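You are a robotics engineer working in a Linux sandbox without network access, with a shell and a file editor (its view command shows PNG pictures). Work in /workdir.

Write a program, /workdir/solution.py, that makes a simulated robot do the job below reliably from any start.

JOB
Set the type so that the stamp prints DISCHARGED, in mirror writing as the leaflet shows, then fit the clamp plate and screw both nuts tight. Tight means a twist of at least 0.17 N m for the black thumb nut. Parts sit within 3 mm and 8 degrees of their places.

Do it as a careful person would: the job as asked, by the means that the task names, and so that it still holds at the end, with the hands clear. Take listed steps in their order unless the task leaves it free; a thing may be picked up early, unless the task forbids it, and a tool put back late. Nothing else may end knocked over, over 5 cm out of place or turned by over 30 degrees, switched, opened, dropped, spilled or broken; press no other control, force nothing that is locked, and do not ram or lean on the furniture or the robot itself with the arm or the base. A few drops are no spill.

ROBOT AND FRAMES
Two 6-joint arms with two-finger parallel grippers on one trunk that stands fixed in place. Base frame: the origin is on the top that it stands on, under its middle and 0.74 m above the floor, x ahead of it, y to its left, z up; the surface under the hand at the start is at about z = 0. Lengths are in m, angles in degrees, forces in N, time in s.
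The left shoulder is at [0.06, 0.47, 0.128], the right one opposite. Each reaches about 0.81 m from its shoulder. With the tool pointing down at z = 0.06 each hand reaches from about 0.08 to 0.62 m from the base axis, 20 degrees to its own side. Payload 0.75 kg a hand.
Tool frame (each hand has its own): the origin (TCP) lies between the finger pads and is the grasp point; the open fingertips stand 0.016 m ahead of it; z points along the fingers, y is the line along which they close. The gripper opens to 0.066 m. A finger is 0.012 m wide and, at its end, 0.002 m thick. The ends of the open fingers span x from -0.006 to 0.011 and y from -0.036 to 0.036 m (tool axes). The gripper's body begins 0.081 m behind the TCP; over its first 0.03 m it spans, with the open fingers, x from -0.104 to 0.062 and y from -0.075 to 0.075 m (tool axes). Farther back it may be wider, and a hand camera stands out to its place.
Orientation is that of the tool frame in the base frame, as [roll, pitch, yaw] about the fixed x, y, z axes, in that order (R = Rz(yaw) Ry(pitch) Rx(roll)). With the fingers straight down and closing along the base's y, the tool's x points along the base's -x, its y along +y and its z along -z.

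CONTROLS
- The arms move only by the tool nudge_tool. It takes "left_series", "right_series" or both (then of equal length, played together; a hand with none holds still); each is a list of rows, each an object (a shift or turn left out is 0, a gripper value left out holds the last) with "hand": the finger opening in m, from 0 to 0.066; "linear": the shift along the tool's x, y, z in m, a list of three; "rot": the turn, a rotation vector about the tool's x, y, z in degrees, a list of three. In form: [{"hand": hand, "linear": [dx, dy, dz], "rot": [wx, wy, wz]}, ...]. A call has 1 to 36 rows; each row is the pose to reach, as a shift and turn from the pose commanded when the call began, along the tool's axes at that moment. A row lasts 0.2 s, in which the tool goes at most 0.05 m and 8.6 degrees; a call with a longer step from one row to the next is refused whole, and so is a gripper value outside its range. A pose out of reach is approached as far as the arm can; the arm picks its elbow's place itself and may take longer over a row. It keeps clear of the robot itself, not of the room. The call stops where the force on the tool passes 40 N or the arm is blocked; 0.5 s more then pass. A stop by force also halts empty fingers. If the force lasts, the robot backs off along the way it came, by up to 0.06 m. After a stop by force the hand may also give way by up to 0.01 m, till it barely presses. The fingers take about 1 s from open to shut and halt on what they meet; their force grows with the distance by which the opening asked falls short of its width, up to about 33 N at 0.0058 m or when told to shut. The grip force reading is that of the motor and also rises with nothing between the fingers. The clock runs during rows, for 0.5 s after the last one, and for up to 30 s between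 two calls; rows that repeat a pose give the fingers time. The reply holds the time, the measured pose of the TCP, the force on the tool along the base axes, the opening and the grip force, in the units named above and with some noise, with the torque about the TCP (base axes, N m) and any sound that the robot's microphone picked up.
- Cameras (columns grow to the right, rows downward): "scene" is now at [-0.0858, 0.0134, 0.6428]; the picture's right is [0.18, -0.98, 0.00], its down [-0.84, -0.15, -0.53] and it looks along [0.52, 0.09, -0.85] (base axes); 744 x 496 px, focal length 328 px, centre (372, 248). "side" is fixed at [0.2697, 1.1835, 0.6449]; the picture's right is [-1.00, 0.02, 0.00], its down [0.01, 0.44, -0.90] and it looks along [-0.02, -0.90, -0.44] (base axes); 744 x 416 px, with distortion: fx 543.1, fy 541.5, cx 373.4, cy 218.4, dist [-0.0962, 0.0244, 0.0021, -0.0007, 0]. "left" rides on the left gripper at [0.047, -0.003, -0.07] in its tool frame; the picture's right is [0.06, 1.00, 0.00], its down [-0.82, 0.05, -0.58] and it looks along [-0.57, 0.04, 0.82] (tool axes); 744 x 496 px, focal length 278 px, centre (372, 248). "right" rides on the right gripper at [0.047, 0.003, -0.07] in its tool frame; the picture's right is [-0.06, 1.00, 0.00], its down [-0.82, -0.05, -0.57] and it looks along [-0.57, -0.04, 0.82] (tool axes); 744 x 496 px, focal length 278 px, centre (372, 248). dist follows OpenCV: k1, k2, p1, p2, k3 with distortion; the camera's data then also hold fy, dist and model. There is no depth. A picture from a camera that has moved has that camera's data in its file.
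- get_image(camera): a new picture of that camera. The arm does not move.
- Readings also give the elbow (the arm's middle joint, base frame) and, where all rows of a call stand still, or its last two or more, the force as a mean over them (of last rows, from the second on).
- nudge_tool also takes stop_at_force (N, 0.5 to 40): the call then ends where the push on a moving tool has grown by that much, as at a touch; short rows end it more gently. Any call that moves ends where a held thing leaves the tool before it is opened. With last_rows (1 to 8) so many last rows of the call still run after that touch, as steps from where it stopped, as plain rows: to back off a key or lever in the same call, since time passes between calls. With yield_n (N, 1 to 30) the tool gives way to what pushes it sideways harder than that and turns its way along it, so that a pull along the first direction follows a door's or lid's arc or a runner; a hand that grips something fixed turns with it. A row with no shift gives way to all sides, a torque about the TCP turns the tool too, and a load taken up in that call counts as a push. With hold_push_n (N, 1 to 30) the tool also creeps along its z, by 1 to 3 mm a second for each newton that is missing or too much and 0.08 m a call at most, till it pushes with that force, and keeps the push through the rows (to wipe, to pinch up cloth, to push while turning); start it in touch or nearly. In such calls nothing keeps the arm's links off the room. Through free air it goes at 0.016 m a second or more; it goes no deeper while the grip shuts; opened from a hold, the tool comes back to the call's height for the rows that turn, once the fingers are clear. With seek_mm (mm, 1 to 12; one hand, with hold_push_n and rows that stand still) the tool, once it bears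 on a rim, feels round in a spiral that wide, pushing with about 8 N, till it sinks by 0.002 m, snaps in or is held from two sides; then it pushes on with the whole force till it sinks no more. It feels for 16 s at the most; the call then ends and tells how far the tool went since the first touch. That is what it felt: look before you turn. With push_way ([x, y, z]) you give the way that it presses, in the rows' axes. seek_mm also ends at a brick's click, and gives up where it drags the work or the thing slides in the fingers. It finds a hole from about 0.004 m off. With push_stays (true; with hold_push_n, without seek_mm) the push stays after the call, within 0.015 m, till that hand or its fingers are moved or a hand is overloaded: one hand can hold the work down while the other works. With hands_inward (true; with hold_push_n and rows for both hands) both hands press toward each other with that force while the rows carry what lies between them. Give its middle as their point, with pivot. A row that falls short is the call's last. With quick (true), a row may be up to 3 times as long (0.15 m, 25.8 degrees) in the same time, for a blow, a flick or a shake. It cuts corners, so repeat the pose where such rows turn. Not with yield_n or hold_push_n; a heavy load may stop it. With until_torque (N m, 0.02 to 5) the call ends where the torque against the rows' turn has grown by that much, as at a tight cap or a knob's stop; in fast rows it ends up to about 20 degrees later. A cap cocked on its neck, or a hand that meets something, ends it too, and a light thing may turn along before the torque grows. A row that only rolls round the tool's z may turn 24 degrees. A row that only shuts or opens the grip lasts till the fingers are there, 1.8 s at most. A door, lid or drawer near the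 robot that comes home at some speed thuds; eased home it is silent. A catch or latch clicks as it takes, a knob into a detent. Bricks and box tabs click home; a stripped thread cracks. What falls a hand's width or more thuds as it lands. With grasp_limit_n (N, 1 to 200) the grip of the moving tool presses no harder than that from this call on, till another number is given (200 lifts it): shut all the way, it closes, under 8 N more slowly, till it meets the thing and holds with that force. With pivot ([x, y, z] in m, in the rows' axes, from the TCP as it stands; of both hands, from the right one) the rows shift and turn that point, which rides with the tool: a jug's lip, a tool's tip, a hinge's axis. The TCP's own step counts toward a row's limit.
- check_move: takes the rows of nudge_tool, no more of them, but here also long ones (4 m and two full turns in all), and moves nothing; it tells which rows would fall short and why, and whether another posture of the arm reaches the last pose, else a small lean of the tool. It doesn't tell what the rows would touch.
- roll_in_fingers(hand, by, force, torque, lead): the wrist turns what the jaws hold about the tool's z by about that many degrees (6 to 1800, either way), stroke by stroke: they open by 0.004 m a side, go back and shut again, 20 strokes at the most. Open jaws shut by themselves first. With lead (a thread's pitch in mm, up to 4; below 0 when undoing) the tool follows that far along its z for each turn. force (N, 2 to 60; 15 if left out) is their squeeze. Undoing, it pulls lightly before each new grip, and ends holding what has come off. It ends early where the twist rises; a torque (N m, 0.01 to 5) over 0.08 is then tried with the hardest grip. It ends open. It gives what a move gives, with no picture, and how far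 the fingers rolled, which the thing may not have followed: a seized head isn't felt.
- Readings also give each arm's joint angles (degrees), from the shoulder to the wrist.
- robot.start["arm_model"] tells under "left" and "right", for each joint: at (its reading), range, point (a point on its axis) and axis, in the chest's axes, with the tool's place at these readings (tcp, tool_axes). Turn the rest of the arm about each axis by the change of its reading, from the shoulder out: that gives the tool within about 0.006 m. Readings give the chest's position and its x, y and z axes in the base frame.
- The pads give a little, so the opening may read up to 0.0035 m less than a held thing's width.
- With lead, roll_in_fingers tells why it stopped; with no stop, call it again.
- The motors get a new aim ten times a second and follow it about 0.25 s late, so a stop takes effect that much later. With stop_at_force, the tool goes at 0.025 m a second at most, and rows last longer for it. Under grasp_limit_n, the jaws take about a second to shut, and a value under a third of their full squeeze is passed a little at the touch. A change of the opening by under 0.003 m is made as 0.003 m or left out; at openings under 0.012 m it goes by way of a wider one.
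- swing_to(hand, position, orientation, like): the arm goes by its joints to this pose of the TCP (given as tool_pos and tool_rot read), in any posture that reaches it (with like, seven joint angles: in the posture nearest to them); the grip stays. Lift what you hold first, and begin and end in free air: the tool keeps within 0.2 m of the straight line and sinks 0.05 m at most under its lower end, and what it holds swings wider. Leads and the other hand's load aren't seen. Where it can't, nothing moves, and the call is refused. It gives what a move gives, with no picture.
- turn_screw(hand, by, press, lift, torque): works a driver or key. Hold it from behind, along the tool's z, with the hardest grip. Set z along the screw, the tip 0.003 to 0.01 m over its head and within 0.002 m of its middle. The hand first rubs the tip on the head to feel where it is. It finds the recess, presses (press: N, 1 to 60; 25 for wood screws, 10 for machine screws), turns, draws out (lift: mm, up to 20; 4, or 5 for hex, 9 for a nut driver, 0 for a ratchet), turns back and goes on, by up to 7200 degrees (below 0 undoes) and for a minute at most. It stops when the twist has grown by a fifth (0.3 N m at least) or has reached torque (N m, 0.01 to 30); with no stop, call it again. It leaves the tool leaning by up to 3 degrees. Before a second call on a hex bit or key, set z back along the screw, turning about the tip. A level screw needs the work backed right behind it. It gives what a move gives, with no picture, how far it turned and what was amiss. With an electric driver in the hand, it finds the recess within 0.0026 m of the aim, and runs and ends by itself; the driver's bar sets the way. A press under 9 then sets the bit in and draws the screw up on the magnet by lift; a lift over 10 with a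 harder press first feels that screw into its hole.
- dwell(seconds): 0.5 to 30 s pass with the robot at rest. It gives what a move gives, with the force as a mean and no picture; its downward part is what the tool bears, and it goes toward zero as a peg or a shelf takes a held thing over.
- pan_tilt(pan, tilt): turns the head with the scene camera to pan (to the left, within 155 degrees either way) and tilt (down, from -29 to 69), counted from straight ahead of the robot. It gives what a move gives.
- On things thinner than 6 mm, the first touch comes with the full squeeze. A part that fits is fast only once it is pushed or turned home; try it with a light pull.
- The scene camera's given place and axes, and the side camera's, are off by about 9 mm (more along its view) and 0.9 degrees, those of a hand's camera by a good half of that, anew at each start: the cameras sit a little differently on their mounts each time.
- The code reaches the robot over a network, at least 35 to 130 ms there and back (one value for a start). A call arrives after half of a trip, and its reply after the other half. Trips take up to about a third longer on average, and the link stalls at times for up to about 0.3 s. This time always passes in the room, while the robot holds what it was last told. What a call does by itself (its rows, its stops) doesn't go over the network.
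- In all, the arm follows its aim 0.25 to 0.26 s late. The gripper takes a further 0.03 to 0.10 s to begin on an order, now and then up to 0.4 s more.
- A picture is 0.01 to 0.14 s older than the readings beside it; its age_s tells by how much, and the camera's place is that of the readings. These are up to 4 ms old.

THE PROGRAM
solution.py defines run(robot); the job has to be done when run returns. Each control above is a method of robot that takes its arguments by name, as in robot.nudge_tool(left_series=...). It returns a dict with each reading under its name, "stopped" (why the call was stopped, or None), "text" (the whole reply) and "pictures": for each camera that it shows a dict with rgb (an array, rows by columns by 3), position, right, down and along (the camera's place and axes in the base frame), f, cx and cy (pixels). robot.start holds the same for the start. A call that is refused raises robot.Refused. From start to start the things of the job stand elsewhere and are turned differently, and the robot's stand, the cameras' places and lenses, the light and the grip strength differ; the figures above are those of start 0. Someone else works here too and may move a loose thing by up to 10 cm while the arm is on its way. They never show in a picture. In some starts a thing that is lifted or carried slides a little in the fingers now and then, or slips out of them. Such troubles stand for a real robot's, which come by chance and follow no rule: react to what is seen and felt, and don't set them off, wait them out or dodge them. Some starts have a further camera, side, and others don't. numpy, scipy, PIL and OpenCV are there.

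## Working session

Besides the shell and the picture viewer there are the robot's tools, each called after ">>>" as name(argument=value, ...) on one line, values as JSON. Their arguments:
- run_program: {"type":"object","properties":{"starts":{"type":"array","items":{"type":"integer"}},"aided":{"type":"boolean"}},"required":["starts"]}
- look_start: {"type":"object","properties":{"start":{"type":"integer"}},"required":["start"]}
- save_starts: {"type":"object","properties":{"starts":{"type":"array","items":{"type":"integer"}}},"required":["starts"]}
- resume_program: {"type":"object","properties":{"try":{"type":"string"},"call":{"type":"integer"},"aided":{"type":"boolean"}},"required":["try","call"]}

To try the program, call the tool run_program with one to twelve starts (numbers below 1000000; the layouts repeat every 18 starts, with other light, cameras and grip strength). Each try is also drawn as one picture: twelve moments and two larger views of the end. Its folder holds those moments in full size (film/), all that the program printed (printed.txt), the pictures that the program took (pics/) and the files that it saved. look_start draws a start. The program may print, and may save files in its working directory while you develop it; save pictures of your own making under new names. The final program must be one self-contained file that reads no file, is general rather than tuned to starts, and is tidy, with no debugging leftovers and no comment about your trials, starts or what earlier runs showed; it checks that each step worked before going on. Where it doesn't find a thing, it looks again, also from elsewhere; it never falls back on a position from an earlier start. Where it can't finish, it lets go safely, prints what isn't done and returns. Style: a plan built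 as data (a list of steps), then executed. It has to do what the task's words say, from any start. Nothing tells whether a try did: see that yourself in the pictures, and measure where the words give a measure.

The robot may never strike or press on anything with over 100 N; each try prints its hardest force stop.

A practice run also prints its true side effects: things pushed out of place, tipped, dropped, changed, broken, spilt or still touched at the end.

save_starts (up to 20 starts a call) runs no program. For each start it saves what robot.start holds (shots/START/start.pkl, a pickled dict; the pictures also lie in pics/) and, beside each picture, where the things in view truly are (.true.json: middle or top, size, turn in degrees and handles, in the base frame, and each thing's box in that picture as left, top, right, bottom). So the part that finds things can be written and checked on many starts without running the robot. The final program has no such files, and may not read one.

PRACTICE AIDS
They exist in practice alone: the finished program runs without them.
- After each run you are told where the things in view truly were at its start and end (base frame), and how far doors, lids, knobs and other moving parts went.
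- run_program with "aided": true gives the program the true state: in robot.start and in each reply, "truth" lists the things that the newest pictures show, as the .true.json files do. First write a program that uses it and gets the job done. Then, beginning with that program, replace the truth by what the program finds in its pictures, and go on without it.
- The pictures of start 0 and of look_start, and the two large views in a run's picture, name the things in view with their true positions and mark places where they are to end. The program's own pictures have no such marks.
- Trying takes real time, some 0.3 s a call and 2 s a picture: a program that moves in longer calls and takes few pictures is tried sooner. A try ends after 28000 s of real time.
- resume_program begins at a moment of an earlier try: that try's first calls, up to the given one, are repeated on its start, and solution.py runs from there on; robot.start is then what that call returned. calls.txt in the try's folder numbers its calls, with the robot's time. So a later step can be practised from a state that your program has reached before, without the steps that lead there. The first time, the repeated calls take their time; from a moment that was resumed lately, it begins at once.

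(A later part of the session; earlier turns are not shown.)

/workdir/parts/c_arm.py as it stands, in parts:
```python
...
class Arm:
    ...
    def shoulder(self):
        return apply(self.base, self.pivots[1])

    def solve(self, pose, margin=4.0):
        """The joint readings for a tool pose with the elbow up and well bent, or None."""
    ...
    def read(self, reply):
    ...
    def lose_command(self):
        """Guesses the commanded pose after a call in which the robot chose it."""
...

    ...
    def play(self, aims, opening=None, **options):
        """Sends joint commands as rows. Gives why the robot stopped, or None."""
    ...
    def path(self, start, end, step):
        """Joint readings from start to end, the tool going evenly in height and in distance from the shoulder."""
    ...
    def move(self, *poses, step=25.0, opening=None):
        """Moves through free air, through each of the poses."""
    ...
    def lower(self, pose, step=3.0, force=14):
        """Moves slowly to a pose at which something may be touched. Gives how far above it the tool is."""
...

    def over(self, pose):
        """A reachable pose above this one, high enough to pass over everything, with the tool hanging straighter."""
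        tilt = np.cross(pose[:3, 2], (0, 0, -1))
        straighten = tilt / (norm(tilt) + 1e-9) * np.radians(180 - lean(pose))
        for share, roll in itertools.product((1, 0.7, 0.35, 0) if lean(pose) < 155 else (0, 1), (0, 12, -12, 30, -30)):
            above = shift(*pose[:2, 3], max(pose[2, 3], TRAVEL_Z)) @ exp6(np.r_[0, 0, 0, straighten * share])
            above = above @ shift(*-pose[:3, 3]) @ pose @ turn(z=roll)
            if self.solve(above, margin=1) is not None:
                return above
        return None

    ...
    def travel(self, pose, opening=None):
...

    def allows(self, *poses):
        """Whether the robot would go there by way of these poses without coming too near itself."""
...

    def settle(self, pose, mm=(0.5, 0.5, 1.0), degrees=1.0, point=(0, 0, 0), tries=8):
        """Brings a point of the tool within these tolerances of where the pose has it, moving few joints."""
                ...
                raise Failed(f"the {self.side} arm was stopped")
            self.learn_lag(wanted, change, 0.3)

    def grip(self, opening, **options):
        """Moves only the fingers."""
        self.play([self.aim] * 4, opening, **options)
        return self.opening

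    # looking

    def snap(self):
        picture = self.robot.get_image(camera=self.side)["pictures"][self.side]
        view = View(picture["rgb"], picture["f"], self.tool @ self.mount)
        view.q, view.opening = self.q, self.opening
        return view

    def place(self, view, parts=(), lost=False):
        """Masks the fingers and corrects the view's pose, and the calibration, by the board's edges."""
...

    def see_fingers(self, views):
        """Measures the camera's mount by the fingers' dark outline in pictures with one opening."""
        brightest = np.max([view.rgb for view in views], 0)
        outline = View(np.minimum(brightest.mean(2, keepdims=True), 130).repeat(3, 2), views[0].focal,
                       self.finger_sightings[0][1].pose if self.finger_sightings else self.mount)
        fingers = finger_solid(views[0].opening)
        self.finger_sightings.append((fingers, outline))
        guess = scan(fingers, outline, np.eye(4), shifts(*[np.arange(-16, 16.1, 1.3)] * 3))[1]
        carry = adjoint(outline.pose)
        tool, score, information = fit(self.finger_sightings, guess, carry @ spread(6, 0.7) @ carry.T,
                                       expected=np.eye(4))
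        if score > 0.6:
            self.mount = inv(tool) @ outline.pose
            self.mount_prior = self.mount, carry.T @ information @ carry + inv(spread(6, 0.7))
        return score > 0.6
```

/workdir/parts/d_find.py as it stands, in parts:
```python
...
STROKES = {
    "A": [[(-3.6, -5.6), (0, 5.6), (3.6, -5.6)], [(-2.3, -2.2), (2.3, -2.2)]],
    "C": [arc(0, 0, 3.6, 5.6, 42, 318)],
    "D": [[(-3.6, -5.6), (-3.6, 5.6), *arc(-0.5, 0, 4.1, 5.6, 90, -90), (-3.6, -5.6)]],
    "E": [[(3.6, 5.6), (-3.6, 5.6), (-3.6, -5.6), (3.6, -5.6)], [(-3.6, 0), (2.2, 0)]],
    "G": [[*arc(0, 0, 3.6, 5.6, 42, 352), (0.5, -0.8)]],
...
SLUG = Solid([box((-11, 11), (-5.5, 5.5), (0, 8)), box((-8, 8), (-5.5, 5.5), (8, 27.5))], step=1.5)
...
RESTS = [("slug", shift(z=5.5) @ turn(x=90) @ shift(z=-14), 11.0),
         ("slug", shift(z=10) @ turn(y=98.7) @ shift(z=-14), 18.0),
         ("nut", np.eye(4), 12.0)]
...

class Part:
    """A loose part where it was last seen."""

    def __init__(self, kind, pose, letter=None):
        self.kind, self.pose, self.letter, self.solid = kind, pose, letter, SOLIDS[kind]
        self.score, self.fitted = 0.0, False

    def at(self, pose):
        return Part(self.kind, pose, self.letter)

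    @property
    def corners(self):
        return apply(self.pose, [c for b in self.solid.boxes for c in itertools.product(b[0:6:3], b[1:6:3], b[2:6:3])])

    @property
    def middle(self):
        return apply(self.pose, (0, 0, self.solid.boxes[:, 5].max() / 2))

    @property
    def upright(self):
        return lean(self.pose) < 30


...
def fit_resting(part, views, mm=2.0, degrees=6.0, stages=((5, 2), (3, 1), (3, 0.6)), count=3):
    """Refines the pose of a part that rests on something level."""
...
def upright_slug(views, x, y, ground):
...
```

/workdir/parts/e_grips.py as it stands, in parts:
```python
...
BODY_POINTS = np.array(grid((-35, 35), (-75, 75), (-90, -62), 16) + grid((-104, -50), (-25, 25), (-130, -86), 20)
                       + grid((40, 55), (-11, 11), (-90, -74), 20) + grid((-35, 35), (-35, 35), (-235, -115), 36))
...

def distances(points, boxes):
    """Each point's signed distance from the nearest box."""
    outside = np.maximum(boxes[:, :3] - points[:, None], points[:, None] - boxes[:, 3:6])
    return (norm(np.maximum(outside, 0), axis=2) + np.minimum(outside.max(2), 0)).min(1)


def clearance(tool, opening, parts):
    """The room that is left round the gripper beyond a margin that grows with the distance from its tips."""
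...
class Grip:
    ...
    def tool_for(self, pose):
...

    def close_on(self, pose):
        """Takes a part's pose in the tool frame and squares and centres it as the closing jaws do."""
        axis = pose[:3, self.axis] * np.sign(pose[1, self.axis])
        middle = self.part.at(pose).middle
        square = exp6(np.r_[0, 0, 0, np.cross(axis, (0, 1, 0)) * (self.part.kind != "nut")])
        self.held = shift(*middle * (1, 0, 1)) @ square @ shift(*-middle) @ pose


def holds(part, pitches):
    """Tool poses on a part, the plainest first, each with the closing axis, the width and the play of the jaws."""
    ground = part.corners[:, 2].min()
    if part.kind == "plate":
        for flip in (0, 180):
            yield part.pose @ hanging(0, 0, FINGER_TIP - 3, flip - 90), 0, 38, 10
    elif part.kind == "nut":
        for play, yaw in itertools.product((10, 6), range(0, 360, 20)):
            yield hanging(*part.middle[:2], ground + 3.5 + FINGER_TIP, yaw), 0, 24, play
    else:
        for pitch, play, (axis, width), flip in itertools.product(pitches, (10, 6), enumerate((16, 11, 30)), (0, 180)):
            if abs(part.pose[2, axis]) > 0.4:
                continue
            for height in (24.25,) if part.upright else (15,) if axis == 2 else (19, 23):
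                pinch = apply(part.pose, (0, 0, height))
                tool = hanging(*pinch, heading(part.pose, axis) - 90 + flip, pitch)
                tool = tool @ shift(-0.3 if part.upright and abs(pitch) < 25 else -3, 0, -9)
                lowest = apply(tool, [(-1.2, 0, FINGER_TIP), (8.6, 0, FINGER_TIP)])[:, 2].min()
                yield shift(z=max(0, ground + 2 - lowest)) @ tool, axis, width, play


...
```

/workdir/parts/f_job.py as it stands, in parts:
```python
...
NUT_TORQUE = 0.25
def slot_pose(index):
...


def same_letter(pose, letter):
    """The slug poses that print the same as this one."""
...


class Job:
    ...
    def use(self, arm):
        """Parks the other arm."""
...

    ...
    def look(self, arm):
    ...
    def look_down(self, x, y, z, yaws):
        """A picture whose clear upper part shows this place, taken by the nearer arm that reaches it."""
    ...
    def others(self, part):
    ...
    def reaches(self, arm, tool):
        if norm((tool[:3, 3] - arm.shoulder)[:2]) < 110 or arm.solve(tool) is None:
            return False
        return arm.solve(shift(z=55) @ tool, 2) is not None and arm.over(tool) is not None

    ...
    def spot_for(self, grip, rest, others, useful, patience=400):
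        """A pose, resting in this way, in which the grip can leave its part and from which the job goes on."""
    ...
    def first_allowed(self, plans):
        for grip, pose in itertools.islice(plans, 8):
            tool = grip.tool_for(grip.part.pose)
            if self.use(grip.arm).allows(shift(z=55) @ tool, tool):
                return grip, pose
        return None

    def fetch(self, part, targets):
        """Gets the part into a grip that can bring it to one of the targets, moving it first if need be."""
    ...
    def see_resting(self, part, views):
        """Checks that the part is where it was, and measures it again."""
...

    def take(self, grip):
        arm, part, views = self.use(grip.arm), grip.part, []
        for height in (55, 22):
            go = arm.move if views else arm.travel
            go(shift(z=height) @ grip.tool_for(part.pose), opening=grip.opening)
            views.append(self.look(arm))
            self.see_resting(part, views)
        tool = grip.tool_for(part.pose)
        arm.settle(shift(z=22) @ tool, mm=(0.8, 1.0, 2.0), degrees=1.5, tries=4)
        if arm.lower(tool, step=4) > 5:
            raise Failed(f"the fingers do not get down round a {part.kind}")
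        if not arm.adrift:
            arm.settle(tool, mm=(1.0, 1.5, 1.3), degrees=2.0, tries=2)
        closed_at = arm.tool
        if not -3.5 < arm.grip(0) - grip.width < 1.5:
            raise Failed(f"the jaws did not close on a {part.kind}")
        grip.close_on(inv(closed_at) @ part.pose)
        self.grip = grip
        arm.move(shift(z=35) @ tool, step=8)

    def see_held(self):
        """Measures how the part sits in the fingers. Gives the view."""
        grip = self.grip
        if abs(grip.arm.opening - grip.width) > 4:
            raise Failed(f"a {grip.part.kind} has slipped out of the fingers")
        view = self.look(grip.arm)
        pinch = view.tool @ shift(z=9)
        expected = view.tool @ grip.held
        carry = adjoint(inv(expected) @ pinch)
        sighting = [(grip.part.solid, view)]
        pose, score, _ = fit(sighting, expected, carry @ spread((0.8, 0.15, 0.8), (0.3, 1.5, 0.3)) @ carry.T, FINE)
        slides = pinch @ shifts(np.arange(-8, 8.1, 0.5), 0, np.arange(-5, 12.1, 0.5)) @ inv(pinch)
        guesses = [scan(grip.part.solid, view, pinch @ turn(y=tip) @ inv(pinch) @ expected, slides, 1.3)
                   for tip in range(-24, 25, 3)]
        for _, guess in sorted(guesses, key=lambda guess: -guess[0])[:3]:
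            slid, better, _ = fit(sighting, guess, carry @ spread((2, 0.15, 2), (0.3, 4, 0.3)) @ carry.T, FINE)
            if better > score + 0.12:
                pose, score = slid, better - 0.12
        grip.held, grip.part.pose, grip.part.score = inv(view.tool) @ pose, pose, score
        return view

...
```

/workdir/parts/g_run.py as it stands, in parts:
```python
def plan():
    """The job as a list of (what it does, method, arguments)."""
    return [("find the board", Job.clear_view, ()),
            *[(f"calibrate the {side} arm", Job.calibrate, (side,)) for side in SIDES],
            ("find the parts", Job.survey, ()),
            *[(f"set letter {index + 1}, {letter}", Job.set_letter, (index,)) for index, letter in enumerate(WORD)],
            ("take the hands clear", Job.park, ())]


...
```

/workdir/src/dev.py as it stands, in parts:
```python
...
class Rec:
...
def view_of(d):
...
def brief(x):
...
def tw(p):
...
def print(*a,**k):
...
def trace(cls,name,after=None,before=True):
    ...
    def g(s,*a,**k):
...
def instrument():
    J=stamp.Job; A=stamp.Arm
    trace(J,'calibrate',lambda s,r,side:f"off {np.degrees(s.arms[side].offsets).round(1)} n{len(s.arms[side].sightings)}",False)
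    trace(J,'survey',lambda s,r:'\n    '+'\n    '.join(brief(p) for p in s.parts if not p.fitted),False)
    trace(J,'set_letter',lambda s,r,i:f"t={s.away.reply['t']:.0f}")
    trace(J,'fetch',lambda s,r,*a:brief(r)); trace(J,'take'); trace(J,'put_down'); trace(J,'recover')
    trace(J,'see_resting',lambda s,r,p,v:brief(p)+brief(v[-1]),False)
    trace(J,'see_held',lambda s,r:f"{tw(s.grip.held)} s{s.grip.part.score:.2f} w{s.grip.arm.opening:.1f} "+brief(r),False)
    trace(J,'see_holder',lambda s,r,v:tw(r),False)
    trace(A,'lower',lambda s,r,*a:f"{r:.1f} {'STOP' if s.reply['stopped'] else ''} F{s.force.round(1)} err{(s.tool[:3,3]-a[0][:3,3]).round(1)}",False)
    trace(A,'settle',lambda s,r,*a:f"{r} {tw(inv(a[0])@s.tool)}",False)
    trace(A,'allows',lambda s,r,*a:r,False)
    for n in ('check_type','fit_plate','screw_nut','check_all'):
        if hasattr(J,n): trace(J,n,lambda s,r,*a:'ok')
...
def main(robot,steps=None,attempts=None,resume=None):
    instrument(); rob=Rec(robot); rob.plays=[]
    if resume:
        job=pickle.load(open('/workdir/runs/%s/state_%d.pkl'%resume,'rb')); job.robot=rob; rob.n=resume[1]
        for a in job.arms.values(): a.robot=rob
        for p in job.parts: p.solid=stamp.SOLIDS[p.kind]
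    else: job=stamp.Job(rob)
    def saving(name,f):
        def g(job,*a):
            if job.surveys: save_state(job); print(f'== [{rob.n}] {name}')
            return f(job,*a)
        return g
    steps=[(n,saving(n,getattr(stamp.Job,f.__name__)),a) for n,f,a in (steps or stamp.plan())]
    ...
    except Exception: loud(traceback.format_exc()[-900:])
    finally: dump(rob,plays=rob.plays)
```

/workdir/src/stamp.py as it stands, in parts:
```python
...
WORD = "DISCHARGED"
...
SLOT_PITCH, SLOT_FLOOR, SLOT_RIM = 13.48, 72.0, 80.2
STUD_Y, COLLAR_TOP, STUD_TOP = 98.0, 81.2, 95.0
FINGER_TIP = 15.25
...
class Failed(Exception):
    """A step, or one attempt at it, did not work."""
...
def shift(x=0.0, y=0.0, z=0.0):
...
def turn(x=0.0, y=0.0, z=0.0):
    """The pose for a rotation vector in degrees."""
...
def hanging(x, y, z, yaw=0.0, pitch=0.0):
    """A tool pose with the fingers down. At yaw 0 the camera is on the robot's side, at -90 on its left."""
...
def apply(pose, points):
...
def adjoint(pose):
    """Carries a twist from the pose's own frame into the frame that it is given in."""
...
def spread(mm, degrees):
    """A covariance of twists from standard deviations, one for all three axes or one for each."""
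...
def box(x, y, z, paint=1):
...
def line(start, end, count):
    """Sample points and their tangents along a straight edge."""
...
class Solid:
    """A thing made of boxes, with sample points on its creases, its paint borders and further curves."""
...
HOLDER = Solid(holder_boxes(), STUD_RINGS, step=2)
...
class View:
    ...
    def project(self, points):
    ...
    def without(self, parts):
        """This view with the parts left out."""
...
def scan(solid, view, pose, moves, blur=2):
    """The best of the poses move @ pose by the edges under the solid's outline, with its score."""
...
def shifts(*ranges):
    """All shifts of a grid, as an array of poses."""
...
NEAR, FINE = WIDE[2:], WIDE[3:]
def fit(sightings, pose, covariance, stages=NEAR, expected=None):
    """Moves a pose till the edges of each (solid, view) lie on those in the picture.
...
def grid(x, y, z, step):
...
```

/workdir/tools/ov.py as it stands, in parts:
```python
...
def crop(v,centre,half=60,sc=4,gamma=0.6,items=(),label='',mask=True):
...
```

View /workdir/v/a.png

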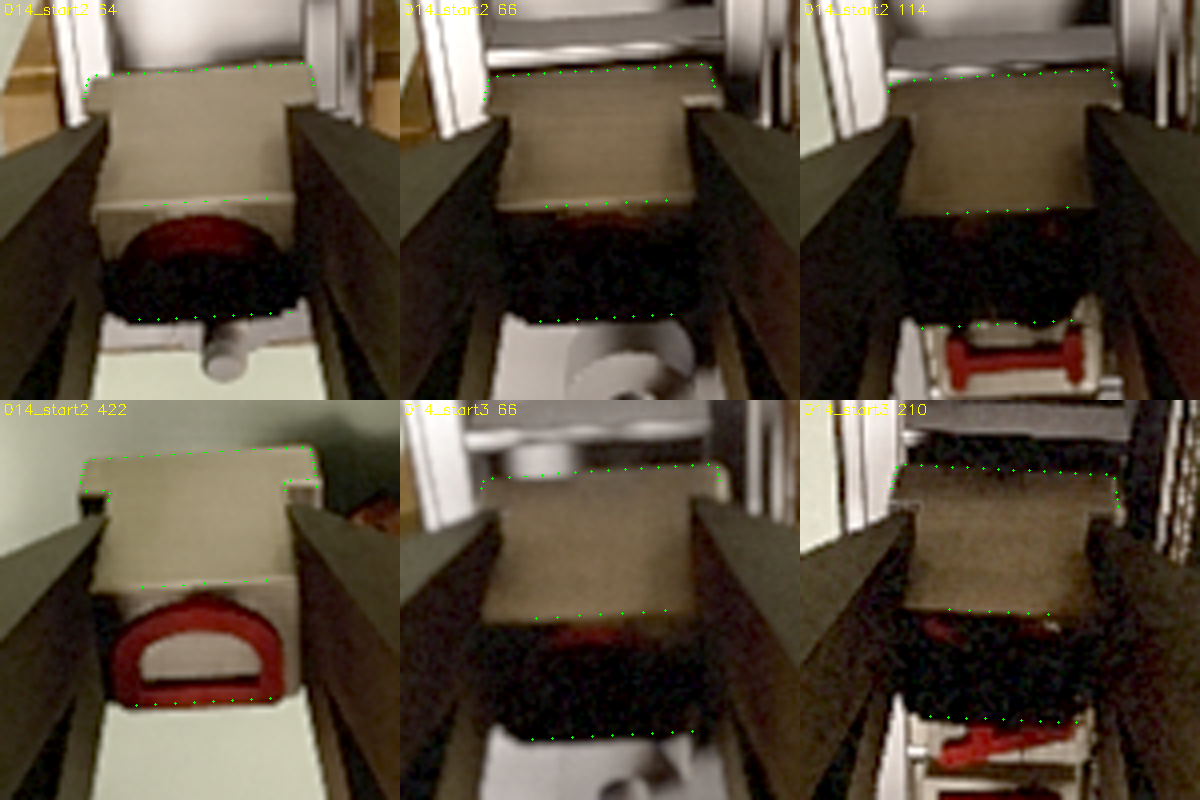

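```bash
cd /workdir && python - <<'E'
def sub(p,a,b):
    s=open(p).read(); assert s.count(a)==1,(p,a,s.count(a)); open(p,'w').write(s.replace(a,b))
def between(p,a,b,new):
    s=open(p).read(); i=s.index(a); j=s.index(b,i) if b else len(s); open(p,'w').write(s[:i]+new+s[j:])
C,D,E_,F,G='parts/c_arm.py','parts/d_find.py','parts/e_grips.py','parts/f_job.py','parts/g_run.py'
sub(C,'''    def over(self, pose):''','''    def touch(self, pose):
        """Lowers the tool till what it holds bears on something, at about this pose."""
        for depth in (1, 2.5, 4, 5.5, 7):
            if self.lower(shift(z=-depth) @ pose, step=2, force=10) > 1.5 or self.adrift or self.force[2] > 4.5:
                break
        return self.tool[2, 3] - pose[2, 3]

    def seek(self, width, push):
        """Feels round in a spiral, pushing down, till the held part sinks."""
        down = inv(self.base @ self.command)[:3, :3] @ (0, 0, -1)
        self.play([self.aim] * 3, hold_push_n=push, seek_mm=width, push_way=down.tolist())

    def over(self, pose):''')
sub(C,'''    def see_fingers(self, views):''','''    def between_jaws(self, view):
        """The view in the tool frame, with all that lies between the jaws in sight."""
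        inner = copy.copy(view)
        inner.pose, inner.free, inner.edge_maps = self.mount, view.free.copy(), {}
        room = list(itertools.product((-14, 14), (-view.opening / 2 - 1.5, view.opening / 2 + 1.5), (-8, 40)))
        cv2.fillConvexPoly(inner.free, cv2.convexHull(inner.project(room).astype(np.int32)), 1)
        return inner

    def see_fingers(self, views):''')
sub(D,'''class Part:''','''def lettered_slug(letter):
    """A slug's solid with the edges of its raised letter."""
    middle = np.vstack([line((a[1], a[0], 0), (b[1], b[0], 0), int(4 * norm(np.subtract(a, b))) + 1)
                        for stroke in STROKES[letter] for a, b in zip(stroke, stroke[1:])
                        if norm(np.subtract(a, b)) > 0.01])
    aside = np.c_[np.cross(middle[::5, 3:], (0, 0, 1)), 0 * middle[::5, 3:]]
    outline = np.vstack([middle[::5] + aside, middle[::5] - aside])
    outline = outline[norm(outline[:, None, :3] - middle[:, :3], axis=2).min(1) > 0.9]
    core = [box((x - 0.65, x + 0.65), (y - 0.65, y + 0.65), (27.5, 30), 0) for x, y in middle[::4, :2]]
    return Solid([*SLUG.boxes, *core], [outline + (0, 0, z, 0, 0, 0) for z in (27.6, 30)], step=1.5)


class Part:''')
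sub(E_,'''        self.held = shift(*middle * (1, 0, 1)) @ square @ shift(*-middle) @ pose
''','''        self.held = shift(*middle * (1, 0, 1)) @ square @ shift(*-middle) @ pose

    def measure(self, solid, views, guess, along, down, tip):
        """The held pose near a guess that views in the tool frame show, and its score. The jaws leave three ways free."""
        carry = adjoint(inv(guess) @ PINCH)
        covariance = carry @ spread((along, 0.15, down), (0.4, tip, 0.3)) @ carry.T
        return fit([(solid, view) for view in views], guess, covariance, FINE)[:2]
''')
sub(E_,'''def distances(points, boxes):''','''PINCH = shift(z=9)


def distances(points, boxes):''')
sub(E_,'''        for flip in (0, 180):
            yield part.pose @ hanging(0, 0, FINGER_TIP - 3, flip - 90), 0, 38, 10
''','''        for depth, flip in itertools.product((3, -0.8), (0, 180)):
            yield part.pose @ hanging(0, 0, FINGER_TIP - depth, flip - 90), 0, 38, 10
''')
sub(F,'''        if norm((tool[:3, 3] - arm.shoulder)[:2]) < 110 or arm.solve(tool) is None:
            return False
''','''        from_post = norm(apply(inv(arm.base) @ tool, BODY_POINTS)[:, :2], axis=1).min()
        if from_post < 40 or norm((tool[:3, 3] - arm.shoulder)[:2]) < 110 or arm.solve(tool) is None:
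            return False
''')
sub(F,'''            tool = grip.tool_for(grip.part.pose)
            if self.use(grip.arm).allows(shift(z=55) @ tool, tool):
''','''            tools = grip.tool_for(grip.part.pose), grip.tool_for(pose)
            if all(self.use(grip.arm).allows(shift(z=55) @ tool, tool) for tool in tools):
''')
between(F,"    def take(self, grip):",None,'''    def take(self, grip):
        arm, part, views = self.use(grip.arm), grip.part, []
        for height in (55, 22):
            go = arm.move if views else arm.travel
            go(shift(z=height) @ grip.tool_for(part.pose), opening=grip.opening)
            views.append(self.look(arm))
            self.see_resting(part, views)
        place = arm.tool @ inv(views[-1].tool) @ part.pose
        tool = grip.tool_for(place)
        arm.settle(shift(z=22) @ tool, mm=(0.8, 1.0, 2.0), degrees=1.5, tries=4)
        if arm.lower(tool, step=4) > 5:
            raise Failed(f"the fingers do not get down round a {part.kind}")
        if not arm.adrift:
            arm.settle(tool, mm=(1.0, 1.5, 1.3), degrees=2.0, tries=2)
        if not -3.5 < arm.grip(0) - grip.width < 1.5:
            raise Failed(f"the jaws did not close on a {part.kind}")
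        grip.close_on(inv(arm.tool) @ place)
        self.grip = grip
        arm.move(shift(z=35) @ tool, step=8)
        view = arm.between_jaws(self.look_at_held())
        guess = scan(part.solid, view, grip.held, shifts(np.arange(-2.4, 2.5, 0.3), 0, 0), 1.0)[1]
        grip.held, part.score = grip.measure(part.solid, [view], guess, 1.5, 0.5, 1.0)

    def look_at_held(self):
        if abs(self.grip.arm.opening - self.grip.width) > 4:
            raise Failed(f"a {self.grip.part.kind} has slipped out of the fingers")
        return self.look(self.grip.arm)

    def still_held(self, view):
        """Whether the view shows the part in the fingers about as it was last measured."""
        grip = self.grip
        held, score = grip.measure(grip.part.solid, [grip.arm.between_jaws(view)], grip.held, 0.4, 0.3, 0.6)
        moved = norm(grip.part.at(held).corners - grip.part.at(grip.held).corners, axis=1).max()
        if score < 0.25 or moved > 1.2:
            return False
        grip.held, grip.part.score = held, score
        return True

    def study_held(self):
        """Measures a part that has slid in the fingers, against plain ground and in changing light."""
        grip, arm, part = self.grip, self.grip.arm, self.grip.part
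        sign, views = np.sign(arm.shoulder[1]), []
        for yaw, pitch in ((-90, 0), (-50, 15), (-10, -10)):
            poses = [hanging(0, sign * y, 175, sign * yaw, pitch) for y in range(180, 400, 25)]
            arm.travel(next(pose for pose in poses if arm.solve(pose) is not None))
            views.append(arm.between_jaws(self.look_at_held()))
        solid = lettered_slug(part.letter) if part.letter else part.solid
        slides = shifts(np.arange(-8, 8.1, 0.5), 0, np.arange(-5, 12.1, 0.5))
        guesses = [(grip.held, 0.03)]
        for view in views:
            scans = [scan(solid, view, PINCH @ turn(y=tip) @ inv(PINCH) @ grip.held, slides, 1.0) for tip in range(-36, 37, 3)]
            guesses += [(pose, 0.0) for _, pose in sorted(scans, key=lambda found: -found[0])[:4]]
        fits = [(*grip.measure(solid, views, guess, 1.2, 1.2, 3.0), bonus) for guess, bonus in guesses]
        grip.held, part.score, _ = max(fits, key=lambda found: found[1] + found[2])

    def hover(self, pose, height, doubt=False):
        """Brings the held part this high over a pose. Gives a view from there."""
        grip, arm = self.grip, self.grip.arm
        for attempt in range(3):
            if attempt or doubt:
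                self.study_held()
            tool = grip.tool_for(pose)
            if not self.reaches(arm, tool) or clearance(tool, grip.width, self.others(grip.part)) < -4:
                break
            if norm(arm.tool[:3, 3] - tool[:3, 3]) > height + 10:
                arm.travel(shift(z=height + 22) @ tool)
                if not self.still_held(self.look_at_held()):
                    continue
            arm.move(shift(z=height) @ grip.tool_for(pose), step=5)
            view = self.look_at_held()
            if self.still_held(view):
                return view
        raise Failed(f"a {grip.part.kind} has turned in the fingers")

    def let_go(self):
        """Opens the jaws and lifts them clear."""
        grip, arm = self.grip, self.grip.arm
        grip.part.pose = arm.tool @ grip.held
        arm.grip(grip.opening)
        self.grip = None
        arm.move(shift(z=45) @ arm.tool, step=8)

    def put_down(self, pose):
        """Leaves the held part in this pose, and looks at it there."""
        grip, arm, part = self.grip, self.grip.arm, self.grip.part
        self.hover(pose, 10)
        arm.touch(grip.tool_for(pose))
        self.let_go()
        part.pose = shift(*(part.middle - part.at(pose).middle) * (1, 1, 0)) @ pose
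        views = [self.look(arm)]
        if part.kind == "slug" and part.upright and not part.letter:
            for yaw in (-90, 0):
                views += self.look_down(*part.middle[:2], 105, (yaw, yaw + 45))
            seen = upright_slug(views, *part.middle[:2], pose[2, 3])
            if not (seen and seen.letter):
                raise Failed("a slug's letter cannot be read")
            part.pose, part.letter = seen.pose, seen.letter
        else:
            self.see_resting(part, views)

    def see_holder(self, view):
        """The holder's pose as this view shows it: it has a little play in its cradle."""
        holder, score, _ = fit([(HOLDER, view.without(self.parts))], self.holder,
                               spread((0.5, 0.5, 0.2), (0.1, 0.1, 0.2)), FINE)
        return holder if score > 0.4 else self.holder

    def aim_at(self, target, height, doubt=False):
        """The tool pose that has the held part at a pose on the holder, by one picture of both from this height."""
        view = self.hover(target, height, doubt)
        return self.grip.arm.tool @ inv(view.tool) @ self.see_holder(view) @ target @ inv(self.grip.held)

    def insert(self, target, rim, mm, degrees):
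        """Lowers the held part to its target past a rim that is this much higher."""
        grip, arm = self.grip, self.grip.arm
        for attempt, y in enumerate((0, 0, 0.7, -0.7, 0, 0.7, -0.7)):
            goal = shift(y=y) @ self.aim_at(target, rim + 4, doubt=attempt == 4)
            arm.settle(shift(z=rim + 2.8) @ goal, mm, degrees, point=grip.held[:3, 3])
            if arm.lower(shift(z=rim - 4.2) @ goal, step=2) > 2.5 and attempt % 2:
                arm.seek(2, 8)
            if arm.tool[2, 3] < goal[2, 3] + rim - 1.7 and arm.lower(shift(z=-1) @ goal, step=2) < 5:
                return
            arm.move(shift(z=rim + 4) @ goal, step=3)
        raise Failed(f"a {grip.part.kind} does not go into its place")

    # the steps

    def loose(self, kind):
        return [part for part in self.parts if part.kind == kind and not part.fitted]

    def set_letter(self, index):
        letter, slot = WORD[index], slot_pose(index)
        for part in self.loose("slug"):
            missing = not any(other.letter == letter for other in self.loose("slug"))
            if part.middle[2] > 60 or (missing and not part.letter):
                self.fetch(part, [])
        slugs = [part for part in self.loose("slug") if part.letter == letter]
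        if not slugs:
            raise Failed(f"no slug with {letter} is to be seen")
        slug = slugs[0]
        target = self.fetch(slug, same_letter(slot, letter))
        self.insert(target, SLOT_RIM - SLOT_FLOOR, (0.35, 0.45, 1.2), 1.0)
        self.let_go()
        seen = fit_resting(slug.at(target), [self.look(self.away)], 0.7, 2)
        if seen.score < 0.25 or norm(seen.middle - slug.at(target).middle) > 2.5:
            raise Failed(f"the {letter} does not sit in its slot")
        slug.pose, slug.fitted = target, True

    def fit_plate(self):
        plates = self.loose("plate")
        if not plates:
            raise Failed("the plate is not to be seen")
        seat = shift(z=COLLAR_TOP)
        target = self.fetch(plates[0], [seat, seat @ turn(z=180)])
        self.insert(target, SLOT_FLOOR + 30 - COLLAR_TOP, (0.5, 0.35, 1.2), (0.5, 0.4, 0.2))
        self.let_go()
        seen = fit_resting(plates[0].at(target), [self.look(self.away)], 0.7, 1)
        plates[0].pose, plates[0].fitted = target, True

    def screw_nut(self, sign):
        nuts = sorted(self.loose("nut"), key=lambda nut: -sign * nut.middle[1])
        if not nuts:
            raise Failed("no nut is to be seen")
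        nut = nuts[0]
        target = self.fetch(nut, [shift(0, sign * STUD_Y, STUD_TOP) @ turn(z=yaw) for yaw in range(0, 360, 20)])
        grip, arm = self.grip, self.grip.arm
        goal = self.aim_at(target, 5)
        arm.settle(shift(z=3) @ goal, (0.4, 0.4, 1.2), 1.0, point=grip.held[:3, 3])
        arm.touch(goal)
        for _ in range(4):
            arm.roll(by=1440, lead=1, torque=NUT_TORQUE)
            self.look(arm)
        self.let_go()
        nut.fitted = True

    def recover(self):
        """Puts down what is still held, lifts the hand clear and looks over everything again."""
        arm = self.away
        if arm is None:
            return
        if self.grip and abs(arm.opening - self.grip.width) < 4:
            part = self.grip.part
            arm.move(shift(z=max(0, 120 - arm.tool[2, 3])) @ arm.tool, step=10)
            for rest in [np.eye(4)] + [rest @ turn(z=flip) for kind, rest, _ in RESTS if kind == part.kind for flip in (0, 180)]:
                pose = self.spot_for(self.grip, rest, self.others(part), lambda pose: True, 60)
                if pose is not None:
                    self.put_down(pose)
                    break
        self.grip = None
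        arm.grip(arm.opening + 10)
        arm.move(shift(z=45 * (arm.tool[2, 3] < 130)) @ arm.tool, step=10)
''')
sub(C,'''    # looking
''','''    def roll(self, **options):
        """Turns what the jaws hold, stroke by stroke. Gives the robot's reply."""
        self.read(self.robot.roll_in_fingers(hand=self.side, **options))
        self.lose_command()
        return self.reply

    # looking
''')
sub(G,'''            ("take the hands clear"''','''            ("fit the clamp plate", Job.fit_plate, ()),
            ("screw the right nut tight", Job.screw_nut, (-1,)),
            ("screw the left nut tight", Job.screw_nut, (1,)),
            ("take the hands clear"''')
p='src/dev.py'
sub(p,'''    trace(J,'see_held',lambda s,r:f"{tw(s.grip.held)} s{s.grip.part.score:.2f} w{s.grip.arm.opening:.1f} "+brief(r),False)''',
'''    hd=lambda s:f"{tw(s.grip.held)} s{s.grip.part.score:.2f} w{s.grip.arm.opening:.1f} "
    trace(J,'still_held',lambda s,r,v:f"{r} "+hd(s)+brief(v),False); trace(J,'study_held',lambda s,r:hd(s),False)
    trace(A,'seek',lambda s,r,*a:f"{s.tool[:3,3].round(1)} "+s.reply['text'][-250:].replace('\\n',' | '),False)
    trace(A,'roll',lambda s,r,*a:f"{s.tool[:3,3].round(1)} "+str({k:v for k,v in r.items() if not k.startswith(('left','right','chest','head','pict','truth','text'))})+' | '.join(l for l in r['text'].split('\\n') if not l.startswith(('left_','right_','chest','head'))),False)''')
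sub(p,"trace(J,'take');","trace(J,'take',lambda s,r,g:f'{tw(g.held)} s{g.part.score:.2f}');")
E
python tools/build.py; ls runs/014_start2/*.pkl; tail -n 3 runs/014_start2/trace.txt
cat > solution.py <<'E'
import sys; sys.path.insert(0,'/workdir/src')
import dev,stamp,glob
N=max(int(f.split('_')[-1][:-4]) for f in glob.glob('/workdir/runs/014_start2/state_*'))
def run(robot): dev.main(robot,stamp.plan()[14:15],1,('014_start2',N))
E
```

```text
runs/014_start2/rec.pkl
runs/014_start2/state_121.pkl
runs/014_start2/state_150.pkl
runs/014_start2/state_261.pkl
runs/014_start2/state_287.pkl
runs/014_start2/state_328.pkl
runs/014_start2/state_347.pkl
runs/014_start2/state_390.pkl
runs/014_start2/state_409.pkl
runs/014_start2/state_474.pkl
runs/014_start2/state_52.pkl
runs/014_start2/state_72.pkl
runs/014_start2/state_99.pkl
 [471] lower -> 1.3  F[-0.4  2.5  5.1] err[ 0.6 -0.9  1.3]
[474] set_letter -> t=838 cpu19
== [474] take the hands clear
```

>>> resume_program(try="014_start2", call=474, aided=true)

```text
start 2: the program ran to its end; ended at 864 s after 23 calls; force stops 0; side effects: none; picture: runs/015_start2/film.png
truly, at the start (base frame, m): letter d slug middle [0.163, -0.24, 0.025], turned -175.0 degrees; letter i slug middle [0.278, 0.3, 0.025], turned 131.0 degrees; letter s slug middle [0.159, -0.297, 0.025], turned -159.0 degrees; letter c slug middle [0.28, 0.26, 0.025], turned -100.0 degrees; letter h slug middle [0.119, -0.023, 0.025], turned -126.0 degrees; letter a slug middle [0.257, -0.266, 0.025], turned 46.0 degrees; letter r slug middle [0.312, 0.342, 0.025], turned 176.0 degrees; letter g slug middle [0.132, -0.085, 0.025], turned 73.0 degrees; letter e slug middle [0.087, 0.297, 0.025], turned 57.0 degrees; letter d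 slug middle [0.088, -0.273, 0.025], turned -175.0 degrees; brass clamp plate middle [0.295, 0.025, 0.021], turned -90.0 degrees; black thumb nut middle [0.116, 0.089, 0.016], turned -71.0 degrees; black thumb nut middle [0.261, -0.194, 0.016], turned -158.0 degrees; stamp leaflet middle [0.445, 0.025, 0.133], turned -90.0 degrees; letter n slug middle [0.23, -0.155, 0.025], turned -90.0 degrees; stamp holder middle [0.185, 0.025, 0.053], turned -90.0 degrees
truly, at the end (base frame, m): letter d slug middle [0.185, 0.086, 0.087], turned -90.0 degrees; letter i slug middle [0.185, -0.022, 0.087], turned 91.0 degrees; letter s slug middle [0.185, -0.009, 0.087], turned 90.0 degrees; letter c slug middle [0.185, 0.005, 0.087], turned -90.0 degrees; letter h slug middle [0.185, 0.018, 0.087], turned 90.0 degrees; letter a slug middle [0.185, 0.032, 0.087], turned -90.0 degrees; letter r slug middle [0.185, 0.045, 0.087], turned -90.0 degrees; letter g slug middle [0.185, 0.059, 0.087], turned -90.0 degrees; letter e slug middle [0.185, 0.072, 0.087], turned -90.0 degrees; letter d slug middle [0.185, -0.036, 0.087], turned -90.0 degrees; brass clamp plate middle [0.184, 0.026, 0.084], turned -90.0 degrees; black thumb nut middle [0.116, 0.089, 0.016], turned -71.0 degrees; black thumb nut middle [0.261, -0.194, 0.016], turned -158.0 degrees; stamp holder middle [0.185, 0.025, 0.053], turned -90.0 degrees; stamp board middle [0.205, 0.025, 0.032], turned -90.0 degrees; letter n slug middle [0.23, -0.155, 0.025], turned -90.0 degrees
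```

```bash
cd /workdir && d=$(ls -d runs/* | tail -n 1); echo $d; cut -c1-220 $d/trace.txt | head -n 60
```

```text
runs/015_start2
== [474] fit the clamp plate
[474] fit_plate 
 [474] fetch <plate None [110.3   0.5  20.2] hd-0 ln0 s0.68> [P[ 0.   0.  81.2]h0l0 P[ 0.   0.  81.2]h180l0]
  [475] allows -> True
  [476] allows -> True
  [476] take <grip left ax0 op48 <plate None [110.3   0.5  20.2] hd-0 ln0 s0.68> held [   0.    -0.    12.2 -127.3 -127.3    0. ]>
   [478] see_resting -> <plate None [110.7  -0.5  20.2] hd-0 ln0 s0.54><view n478 s0.68>
   [480] see_resting -> <plate None [110.6  -0.6  20.6] hd-0 ln0 s0.54><view n480 s0.71>
   [480] settle -> True [-0.5  0.   0.  -0.1 -0.4  0.2]
   [481] lower -> -2.2  F[0.6 0.2 0. ] err[-0.2 -0.6 -2.2]
   [482] settle -> True [-0.2  0.5  0.9  0.   0.2 -0.1]
  [485] take -> [  -0.1   -0.1   11.8 -127.6 -127.     0.1] s0.60
 [485] fetch -> P[ 0.   0.  81.2]h0l0
 [487] still_held -> True [ -0.1  -0.1  11.7 127.6 126.9  -0.2] s0.67 w37.5 <view n487 s0.78>
 [489] still_held -> True [  0.   -0.1  11.8 127.5 126.9  -0.2] s0.62 w37.5 <view n489 s0.74>
 [489] see_holder -> [0. 0. 0. 0. 0. 0.]
 [492] settle -> True [ 0.  -0.1  1.1  0.1  0.2  0.1]
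 [493] lower -> -0.3  F[ 0.3 -0.9 -1.6] err[-0.5 -0.1 -0.3]
 [494] lower -> 0.8  F[ 0.8 -1.3  5.9] err[-0.4 -1.3  0.8]
[497] fit_plate -> ok
```

```bash
cd /workdir && tail -n 2 runs/015_start2/calls.txt; sed -i 's/\[14:15\]/[14:16]/' solution.py; sed -i 's/    finally: dump(rob,plays=rob.plays)/    finally: dump(rob,plays=rob.plays); save_state(job)/' src/dev.py
```

```text
496 863.6 s nudge_tool
497 863.7 s get_image
```

>>> resume_program(try="014_start2", call=474, aided=true)

```text
start 2: the program ran to its end; ended at 1223 s after 97 calls; force stops 0; side effects: none; picture: runs/016_start2/film.png
truly, at the start (base frame, m): letter d slug middle [0.163, -0.24, 0.025], turned -175.0 degrees; letter i slug middle [0.278, 0.3, 0.025], turned 131.0 degrees; letter s slug middle [0.159, -0.297, 0.025], turned -159.0 degrees; letter c slug middle [0.28, 0.26, 0.025], turned -100.0 degrees; letter h slug middle [0.119, -0.023, 0.025], turned -126.0 degrees; letter a slug middle [0.257, -0.266, 0.025], turned 46.0 degrees; letter r slug middle [0.312, 0.342, 0.025], turned 176.0 degrees; letter g slug middle [0.132, -0.085, 0.025], turned 73.0 degrees; letter e slug middle [0.087, 0.297, 0.025], turned 57.0 degrees; letter d slug middle [0.088, -0.273, 0.025], turned -175.0 degrees; brass clamp plate middle [0.295, 0.025, 0.021], turned -90.0 degrees; black thumb nut middle [0.116, 0.089, 0.016], turned -71.0 degrees; black thumb nut middle [0.261, -0.194, 0.016], turned -158.0 degrees; stamp leaflet middle [0.445, 0.025, 0.133], turned -90.0 degrees; letter n slug middle [0.23, -0.155, 0.025], turned -90.0 degrees; stamp holder middle [0.185, 0.025, 0.053], turned -90.0 degrees
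truly, at the end (base frame, m): letter d slug middle [0.186, 0.087, 0.087], turned -90.0 degrees; letter i slug middle [0.185, -0.021, 0.087], turned 90.0 degrees; letter s slug middle [0.186, -0.008, 0.087], turned 90.0 degrees; letter c slug middle [0.186, 0.006, 0.087], turned -90.0 degrees; letter h slug middle [0.186, 0.019, 0.087], turned 90.0 degrees; letter a slug middle [0.186, 0.033, 0.087], turned -90.0 degrees; letter r slug middle [0.186, 0.046, 0.087], turned -90.0 degrees; letter g slug middle [0.186, 0.06, 0.087], turned -90.0 degrees; letter e slug middle [0.186, 0.073, 0.087], turned -90.0 degrees; letter d slug middle [0.186, -0.034, 0.087], turned -90.0 degrees; brass clamp plate middle [0.185, 0.026, 0.084], turned -90.0 degrees; black thumb nut middle [0.116, 0.09, 0.016], turned -71.0 degrees; black thumb nut middle [0.186, -0.072, 0.093], turned -113.0 degrees; stamp holder middle [0.186, 0.026, 0.053], turned -90.0 degrees; letter n slug middle [0.23, -0.154, 0.025], turned -90.0 degrees; stamp board middle [0.205, 0.026, 0.032], turned -90.0 degrees
```

```bash
cd /workdir && d=$(ls -d runs/* | tail -n 1); echo $d; grep -A60 "screw the" $d/trace.txt | cut -c1-520 | head -n 50
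```

```text
runs/016_start2
== [528] screw the right nut tight
[528] screw_nut -1
 [528] fetch <nut None [  76.3 -218.8   16. ] hd-0 ln1 s0.65> [P[  0. -98.  95.]h0l0 P[  0. -98.  95.]h20l0 P[  0. -98.  95.]h40l0 P[  0. -98.  95.]h60l0 P[  0. -98.  95.]h80l0 P[  0. -98.  95.]h100l0 P[  0. -98.  95.]h120l0 P[  0. -98.  95.]h140l0 P[  0. -98.  95.]h160l0 P[  0. -98.  95.]h180l0 P[  0. -98.  95.]h-160l0 P[  0. -98.  95.]h-140l0 P[  0. -98.  95.]h-120l0 P[  0. -98.  95.]h-100l0 P[  0. -98.  95.]h-80l0 P[  0. -98.  95.]h-60l0 P[  0. -98.  95.]h-40l0 P[  0. -98.  95.]h-20l0]
  [530] allows -> True
  [531] allows -> True
  [531] take <grip right ax0 op34 <nut None [  76.3 -218.8   16. ] hd-0 ln1 s0.65> held [ -0.1   0.   18.6   0.  179.5  -0.3]>
   [533] see_resting -> <nut None [  76.  -218.8   16. ] hd-0 ln1 s0.35><view n533 s0.78>
   [535] see_resting -> <nut None [  76.2 -219.7   16.2] hd-0 ln1 s0.36><view n535 s0.75>
   [539] settle -> False [ 0.9  1.6  0.1 -0.4 -0.2 -0.2]
   [540] lower -> -0.9  F[1.  0.  1.7] err[-1.8  0.1 -0.9]
   [542] settle -> False [ 2.2  0.7 -0.4 -0.  -0.3 -0.1]
  [545] take -> [ -2.6  -0.   18.9  -0.3 179.7  -0.2] s0.26
 [545] fetch -> P[  0. -98.  95.]h60l0
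 [547] still_held -> True [ -2.6  -0.   18.9  -0.3 179.7  -0.2] s0.27 w22.9 <view n547 s0.75>
 [549] still_held -> True [ -2.5  -0.   18.9  -0.3 179.7  -0.2] s0.29 w22.9 <view n549 s0.76>
 [549] see_holder -> [-0.1  0.3  0.  -0.  -0.  -0. ]
 [557] settle -> False [-0.2  0.4 -0.1 -0.4  0.3 -0. ]
 [558] lower -> 1.2  F[ 0.7 -0.3  0.7] err[-1.2  0.9  1.2]
 [559] lower -> 0.3  F[0.3 1.7 4. ] err[0.5 0.6 0.3]
 [560] lower -> 1.8  F[0.5 2.5 4.4] err[0.4 0.6 1.8]
 [561] roll -> [ -0.2 -99.7 103.4] {'stopped': None, 't': 1016.5, 'fingers rolled': 913.0, 'strokes': 8}t: 1016.5 | fingers rolled: 913.0 | strokes: 8
 [563] roll -> [  0.4 -98.4 105.9] {'stopped': None, 't': 1091.5, 'fingers rolled': 660.0, 'strokes': 5}t: 1091.5 | fingers rolled: 660.0 | strokes: 5
 [565] roll -> [  0.4 -97.4 104.5] {'stopped': 'the twist at the wrist rose to the torque asked for', 't': 1150.3, 'fingers rolled': 556.0, 'strokes': 6}t: 1150.3 | fingers rolled: 556.0 | strokes: 6 | stopped: the twist at the wrist rose to the torque asked for
 [567] roll -> [  -5.  -111.4  109. ] {'stopped': 'the grip shut on nothing', 't': 1218.5, 'fingers rolled': 172.0, 'strokes': 4}t: 1218.5 | fingers rolled: 172.0 | strokes: 4 | stopped: the grip shut on nothing
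[571] screw_nut -> ok
```

```bash
cd /workdir && grep -B45 "screw the" runs/016_start2/trace.txt | grep -vE "see_holder|allows|see_resting" | cut -c1-330 | tail -n 34; python - <<'E'
import sys; sys.path.insert(0,'tools')
from ov import *
R,D=views('016_start2')
for n,name,kw,r in R['log']:
    if name=='roll_in_fingers': print(n,r['right_tool_pos'],r['right_moment'],r['right_wrist_force'],r['right_gripper_width'],r['right_joint angles'][-1])
ims=[]
for n in (535,545,549,562,566,568):
    v=view_of(D[n]); 
    t=[t for t in v.truth if 'nut' in t['name'] and t['centre'][1]<0]
    print(n,t and {k:t[0][k] for k in t[0] if k not in('name','box')})
    c=v.project(apply(v.tool,(0,0,14 if n>535 else 36)))
    p=t and shift(*(np.array(t[0]['centre'])*1e3-(185,25,6)))
    ims.append(crop(v,c,66,3,label=str(n),mask=False,items=[(NUT,p,G)] if t else []))
cv2.imwrite('v/a.png',grid(ims,3))
E
```

```text
== [474] fit the clamp plate
[474] fit_plate 
 [474] fetch <plate None [110.3   0.5  20.2] hd-0 ln0 s0.68> [P[ 0.   0.  81.2]h0l0 P[ 0.   0.  81.2]h180l0]
  [476] take <grip left ax0 op48 <plate None [110.3   0.5  20.2] hd-0 ln0 s0.68> held [   0.    -0.    12.2 -127.3 -127.3    0. ]>
   [480] settle -> True [-0.5  0.  -0.1 -0.  -0.2  0.4]
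   [481] lower -> -1.3  F[-0.5  0.5  0.9] err[-0.  -0.8 -1.3]
   [481] settle -> True [-0.8 -0.   1.3  0.  -0.   0.2]
  [484] take -> [ -1.7  -0.1   9.6 127.4 127.2  -0.3] s0.58
 [484] fetch -> P[ 0.   0.  81.2]h0l0
 [486] still_held -> True [ -1.6  -0.1   9.6 127.2 127.1  -0.3] s0.66 w37.5 <view n486 s0.77>
 [488] still_held -> True [ -1.6  -0.1   9.7 127.2 127.   -0.4] s0.61 w37.5 <view n488 s0.75>
 [489] settle -> True [-0.2  0.3  1.   0.  -0.1  0.1]
 [490] lower -> -2.0  F[ 0.1 -0.4 -1.6] err[ 0.1 -0.7 -2. ]
 [491] lower -> 14.3 STOP F[-0.6  0.9 -2.1] err[-0.9  0.8 14.3]
 [495] still_held -> True [ -1.5  -0.1   9.7 127.2 127.   -0.6] s0.67 w37.5 <view n495 s0.74>
 [499] settle -> True [-0.3  0.1 -0.3  0.  -0.1 -0.1]
 [500] lower -> 1.4  F[-0.3 -0.2  1. ] err[-0.  -0.9  1.4]
 [501] lower -> 14.5 STOP F[ 0.1  0.9 -1.4] err[-0.2  0.7 14.5]
 [505] still_held -> True [ -1.3  -0.1   9.8 127.3 127.   -0.9] s0.58 w37.5 <view n505 s0.75>
 [505] settle -> True [ 0.3  0.1  0.4 -0.2  0.4 -0.1]
 [506] lower -> 1.5  F[ 0.3 -1.   0.7] err[ 0.3 -0.8  1.5]
 [507] lower -> 12.8 STOP F[ 1.1 -1.5  5.2] err[ 0.2 -2.6 12.8]
 [511] still_held -> False [ -1.3  -0.1   9.8 127.3 127.   -0.9] s0.58 w37.5 <view n511 s0.74>
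 [517] study_held -> [ -0.4  -0.2   8.8 124.3 124.1   5.5] s0.59 w37.5 
 [519] still_held -> True [ -0.4  -0.2   8.9 124.3 124.1   5.5] s0.66 w37.5 <view n519 s0.78>
 [521] still_held -> True [ -0.4  -0.1   9.  124.3 124.1   5.6] s0.61 w37.5 <view n521 s0.75>
 [523] settle -> True [ 0.1 -0.3  0.3  0.  -0.2  0.1]
 [524] lower -> -1.0  F[-1.  -0.4 -1.1] err[ 0.6  0.8 -1. ]
 [525] lower -> 0.8  F[0.6 0.2 1.9] err[-0.   0.1  0.8]
[528] fit_plate -> ok cpu4
== [528] screw the right nut tight
561 [0.1806, -0.0669, 0.1033] [-0.04, 0.02, -0.02] [0.0, -0.9, 1.4] 0.0366 28.3
563 [0.1812, -0.0656, 0.1058] [-0.02, 0.04, 0.0] [0.7, 1.4, 0.6] 0.066 156.7
565 [0.1811, -0.0646, 0.1044] [-0.05, 0.02, -0.01] [-0.3, 2.5, 1.0] 0.0369 -2.1
567 [0.1759, -0.0787, 0.1088] [0.0, 0.03, 0.0] [-0.1, 0.2, -0.6] 0.0 11.4
535 {'centre': [0.261, -0.194, 0.016], 'size': [0.024, 0.024, 0.012], 'yaw': -158.0, 'tilt': 0, 'foot_top_z': [0.01, 0.023]}
545 {'centre': [0.262, -0.195, 0.051], 'size': [0.024, 0.024, 0.012], 'yaw': -158.0, 'tilt': 1, 'foot_top_z': [0.045, 0.057]}
549 {'centre': [0.186, -0.074, 0.105], 'size': [0.024, 0.024, 0.012], 'yaw': -98.0, 'tilt': 1, 'foot_top_z': [0.099, 0.112]}
562 {'centre': [0.185, -0.073, 0.096], 'size': [0.024, 0.024, 0.012], 'yaw': 23.0, 'tilt': 0, 'foot_top_z': [0.09, 0.102]}
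566 {'centre': [0.185, -0.073, 0.093], 'size': [0.024, 0.024, 0.012], 'yaw': -112.0, 'tilt': 0, 'foot_top_z': [0.086, 0.099]}
568 {'centre': [0.186, -0.072, 0.093], 'size': [0.024, 0.024, 0.012], 'yaw': -113.0, 'tilt': 0, 'foot_top_z': [0.086, 0.099]}
```

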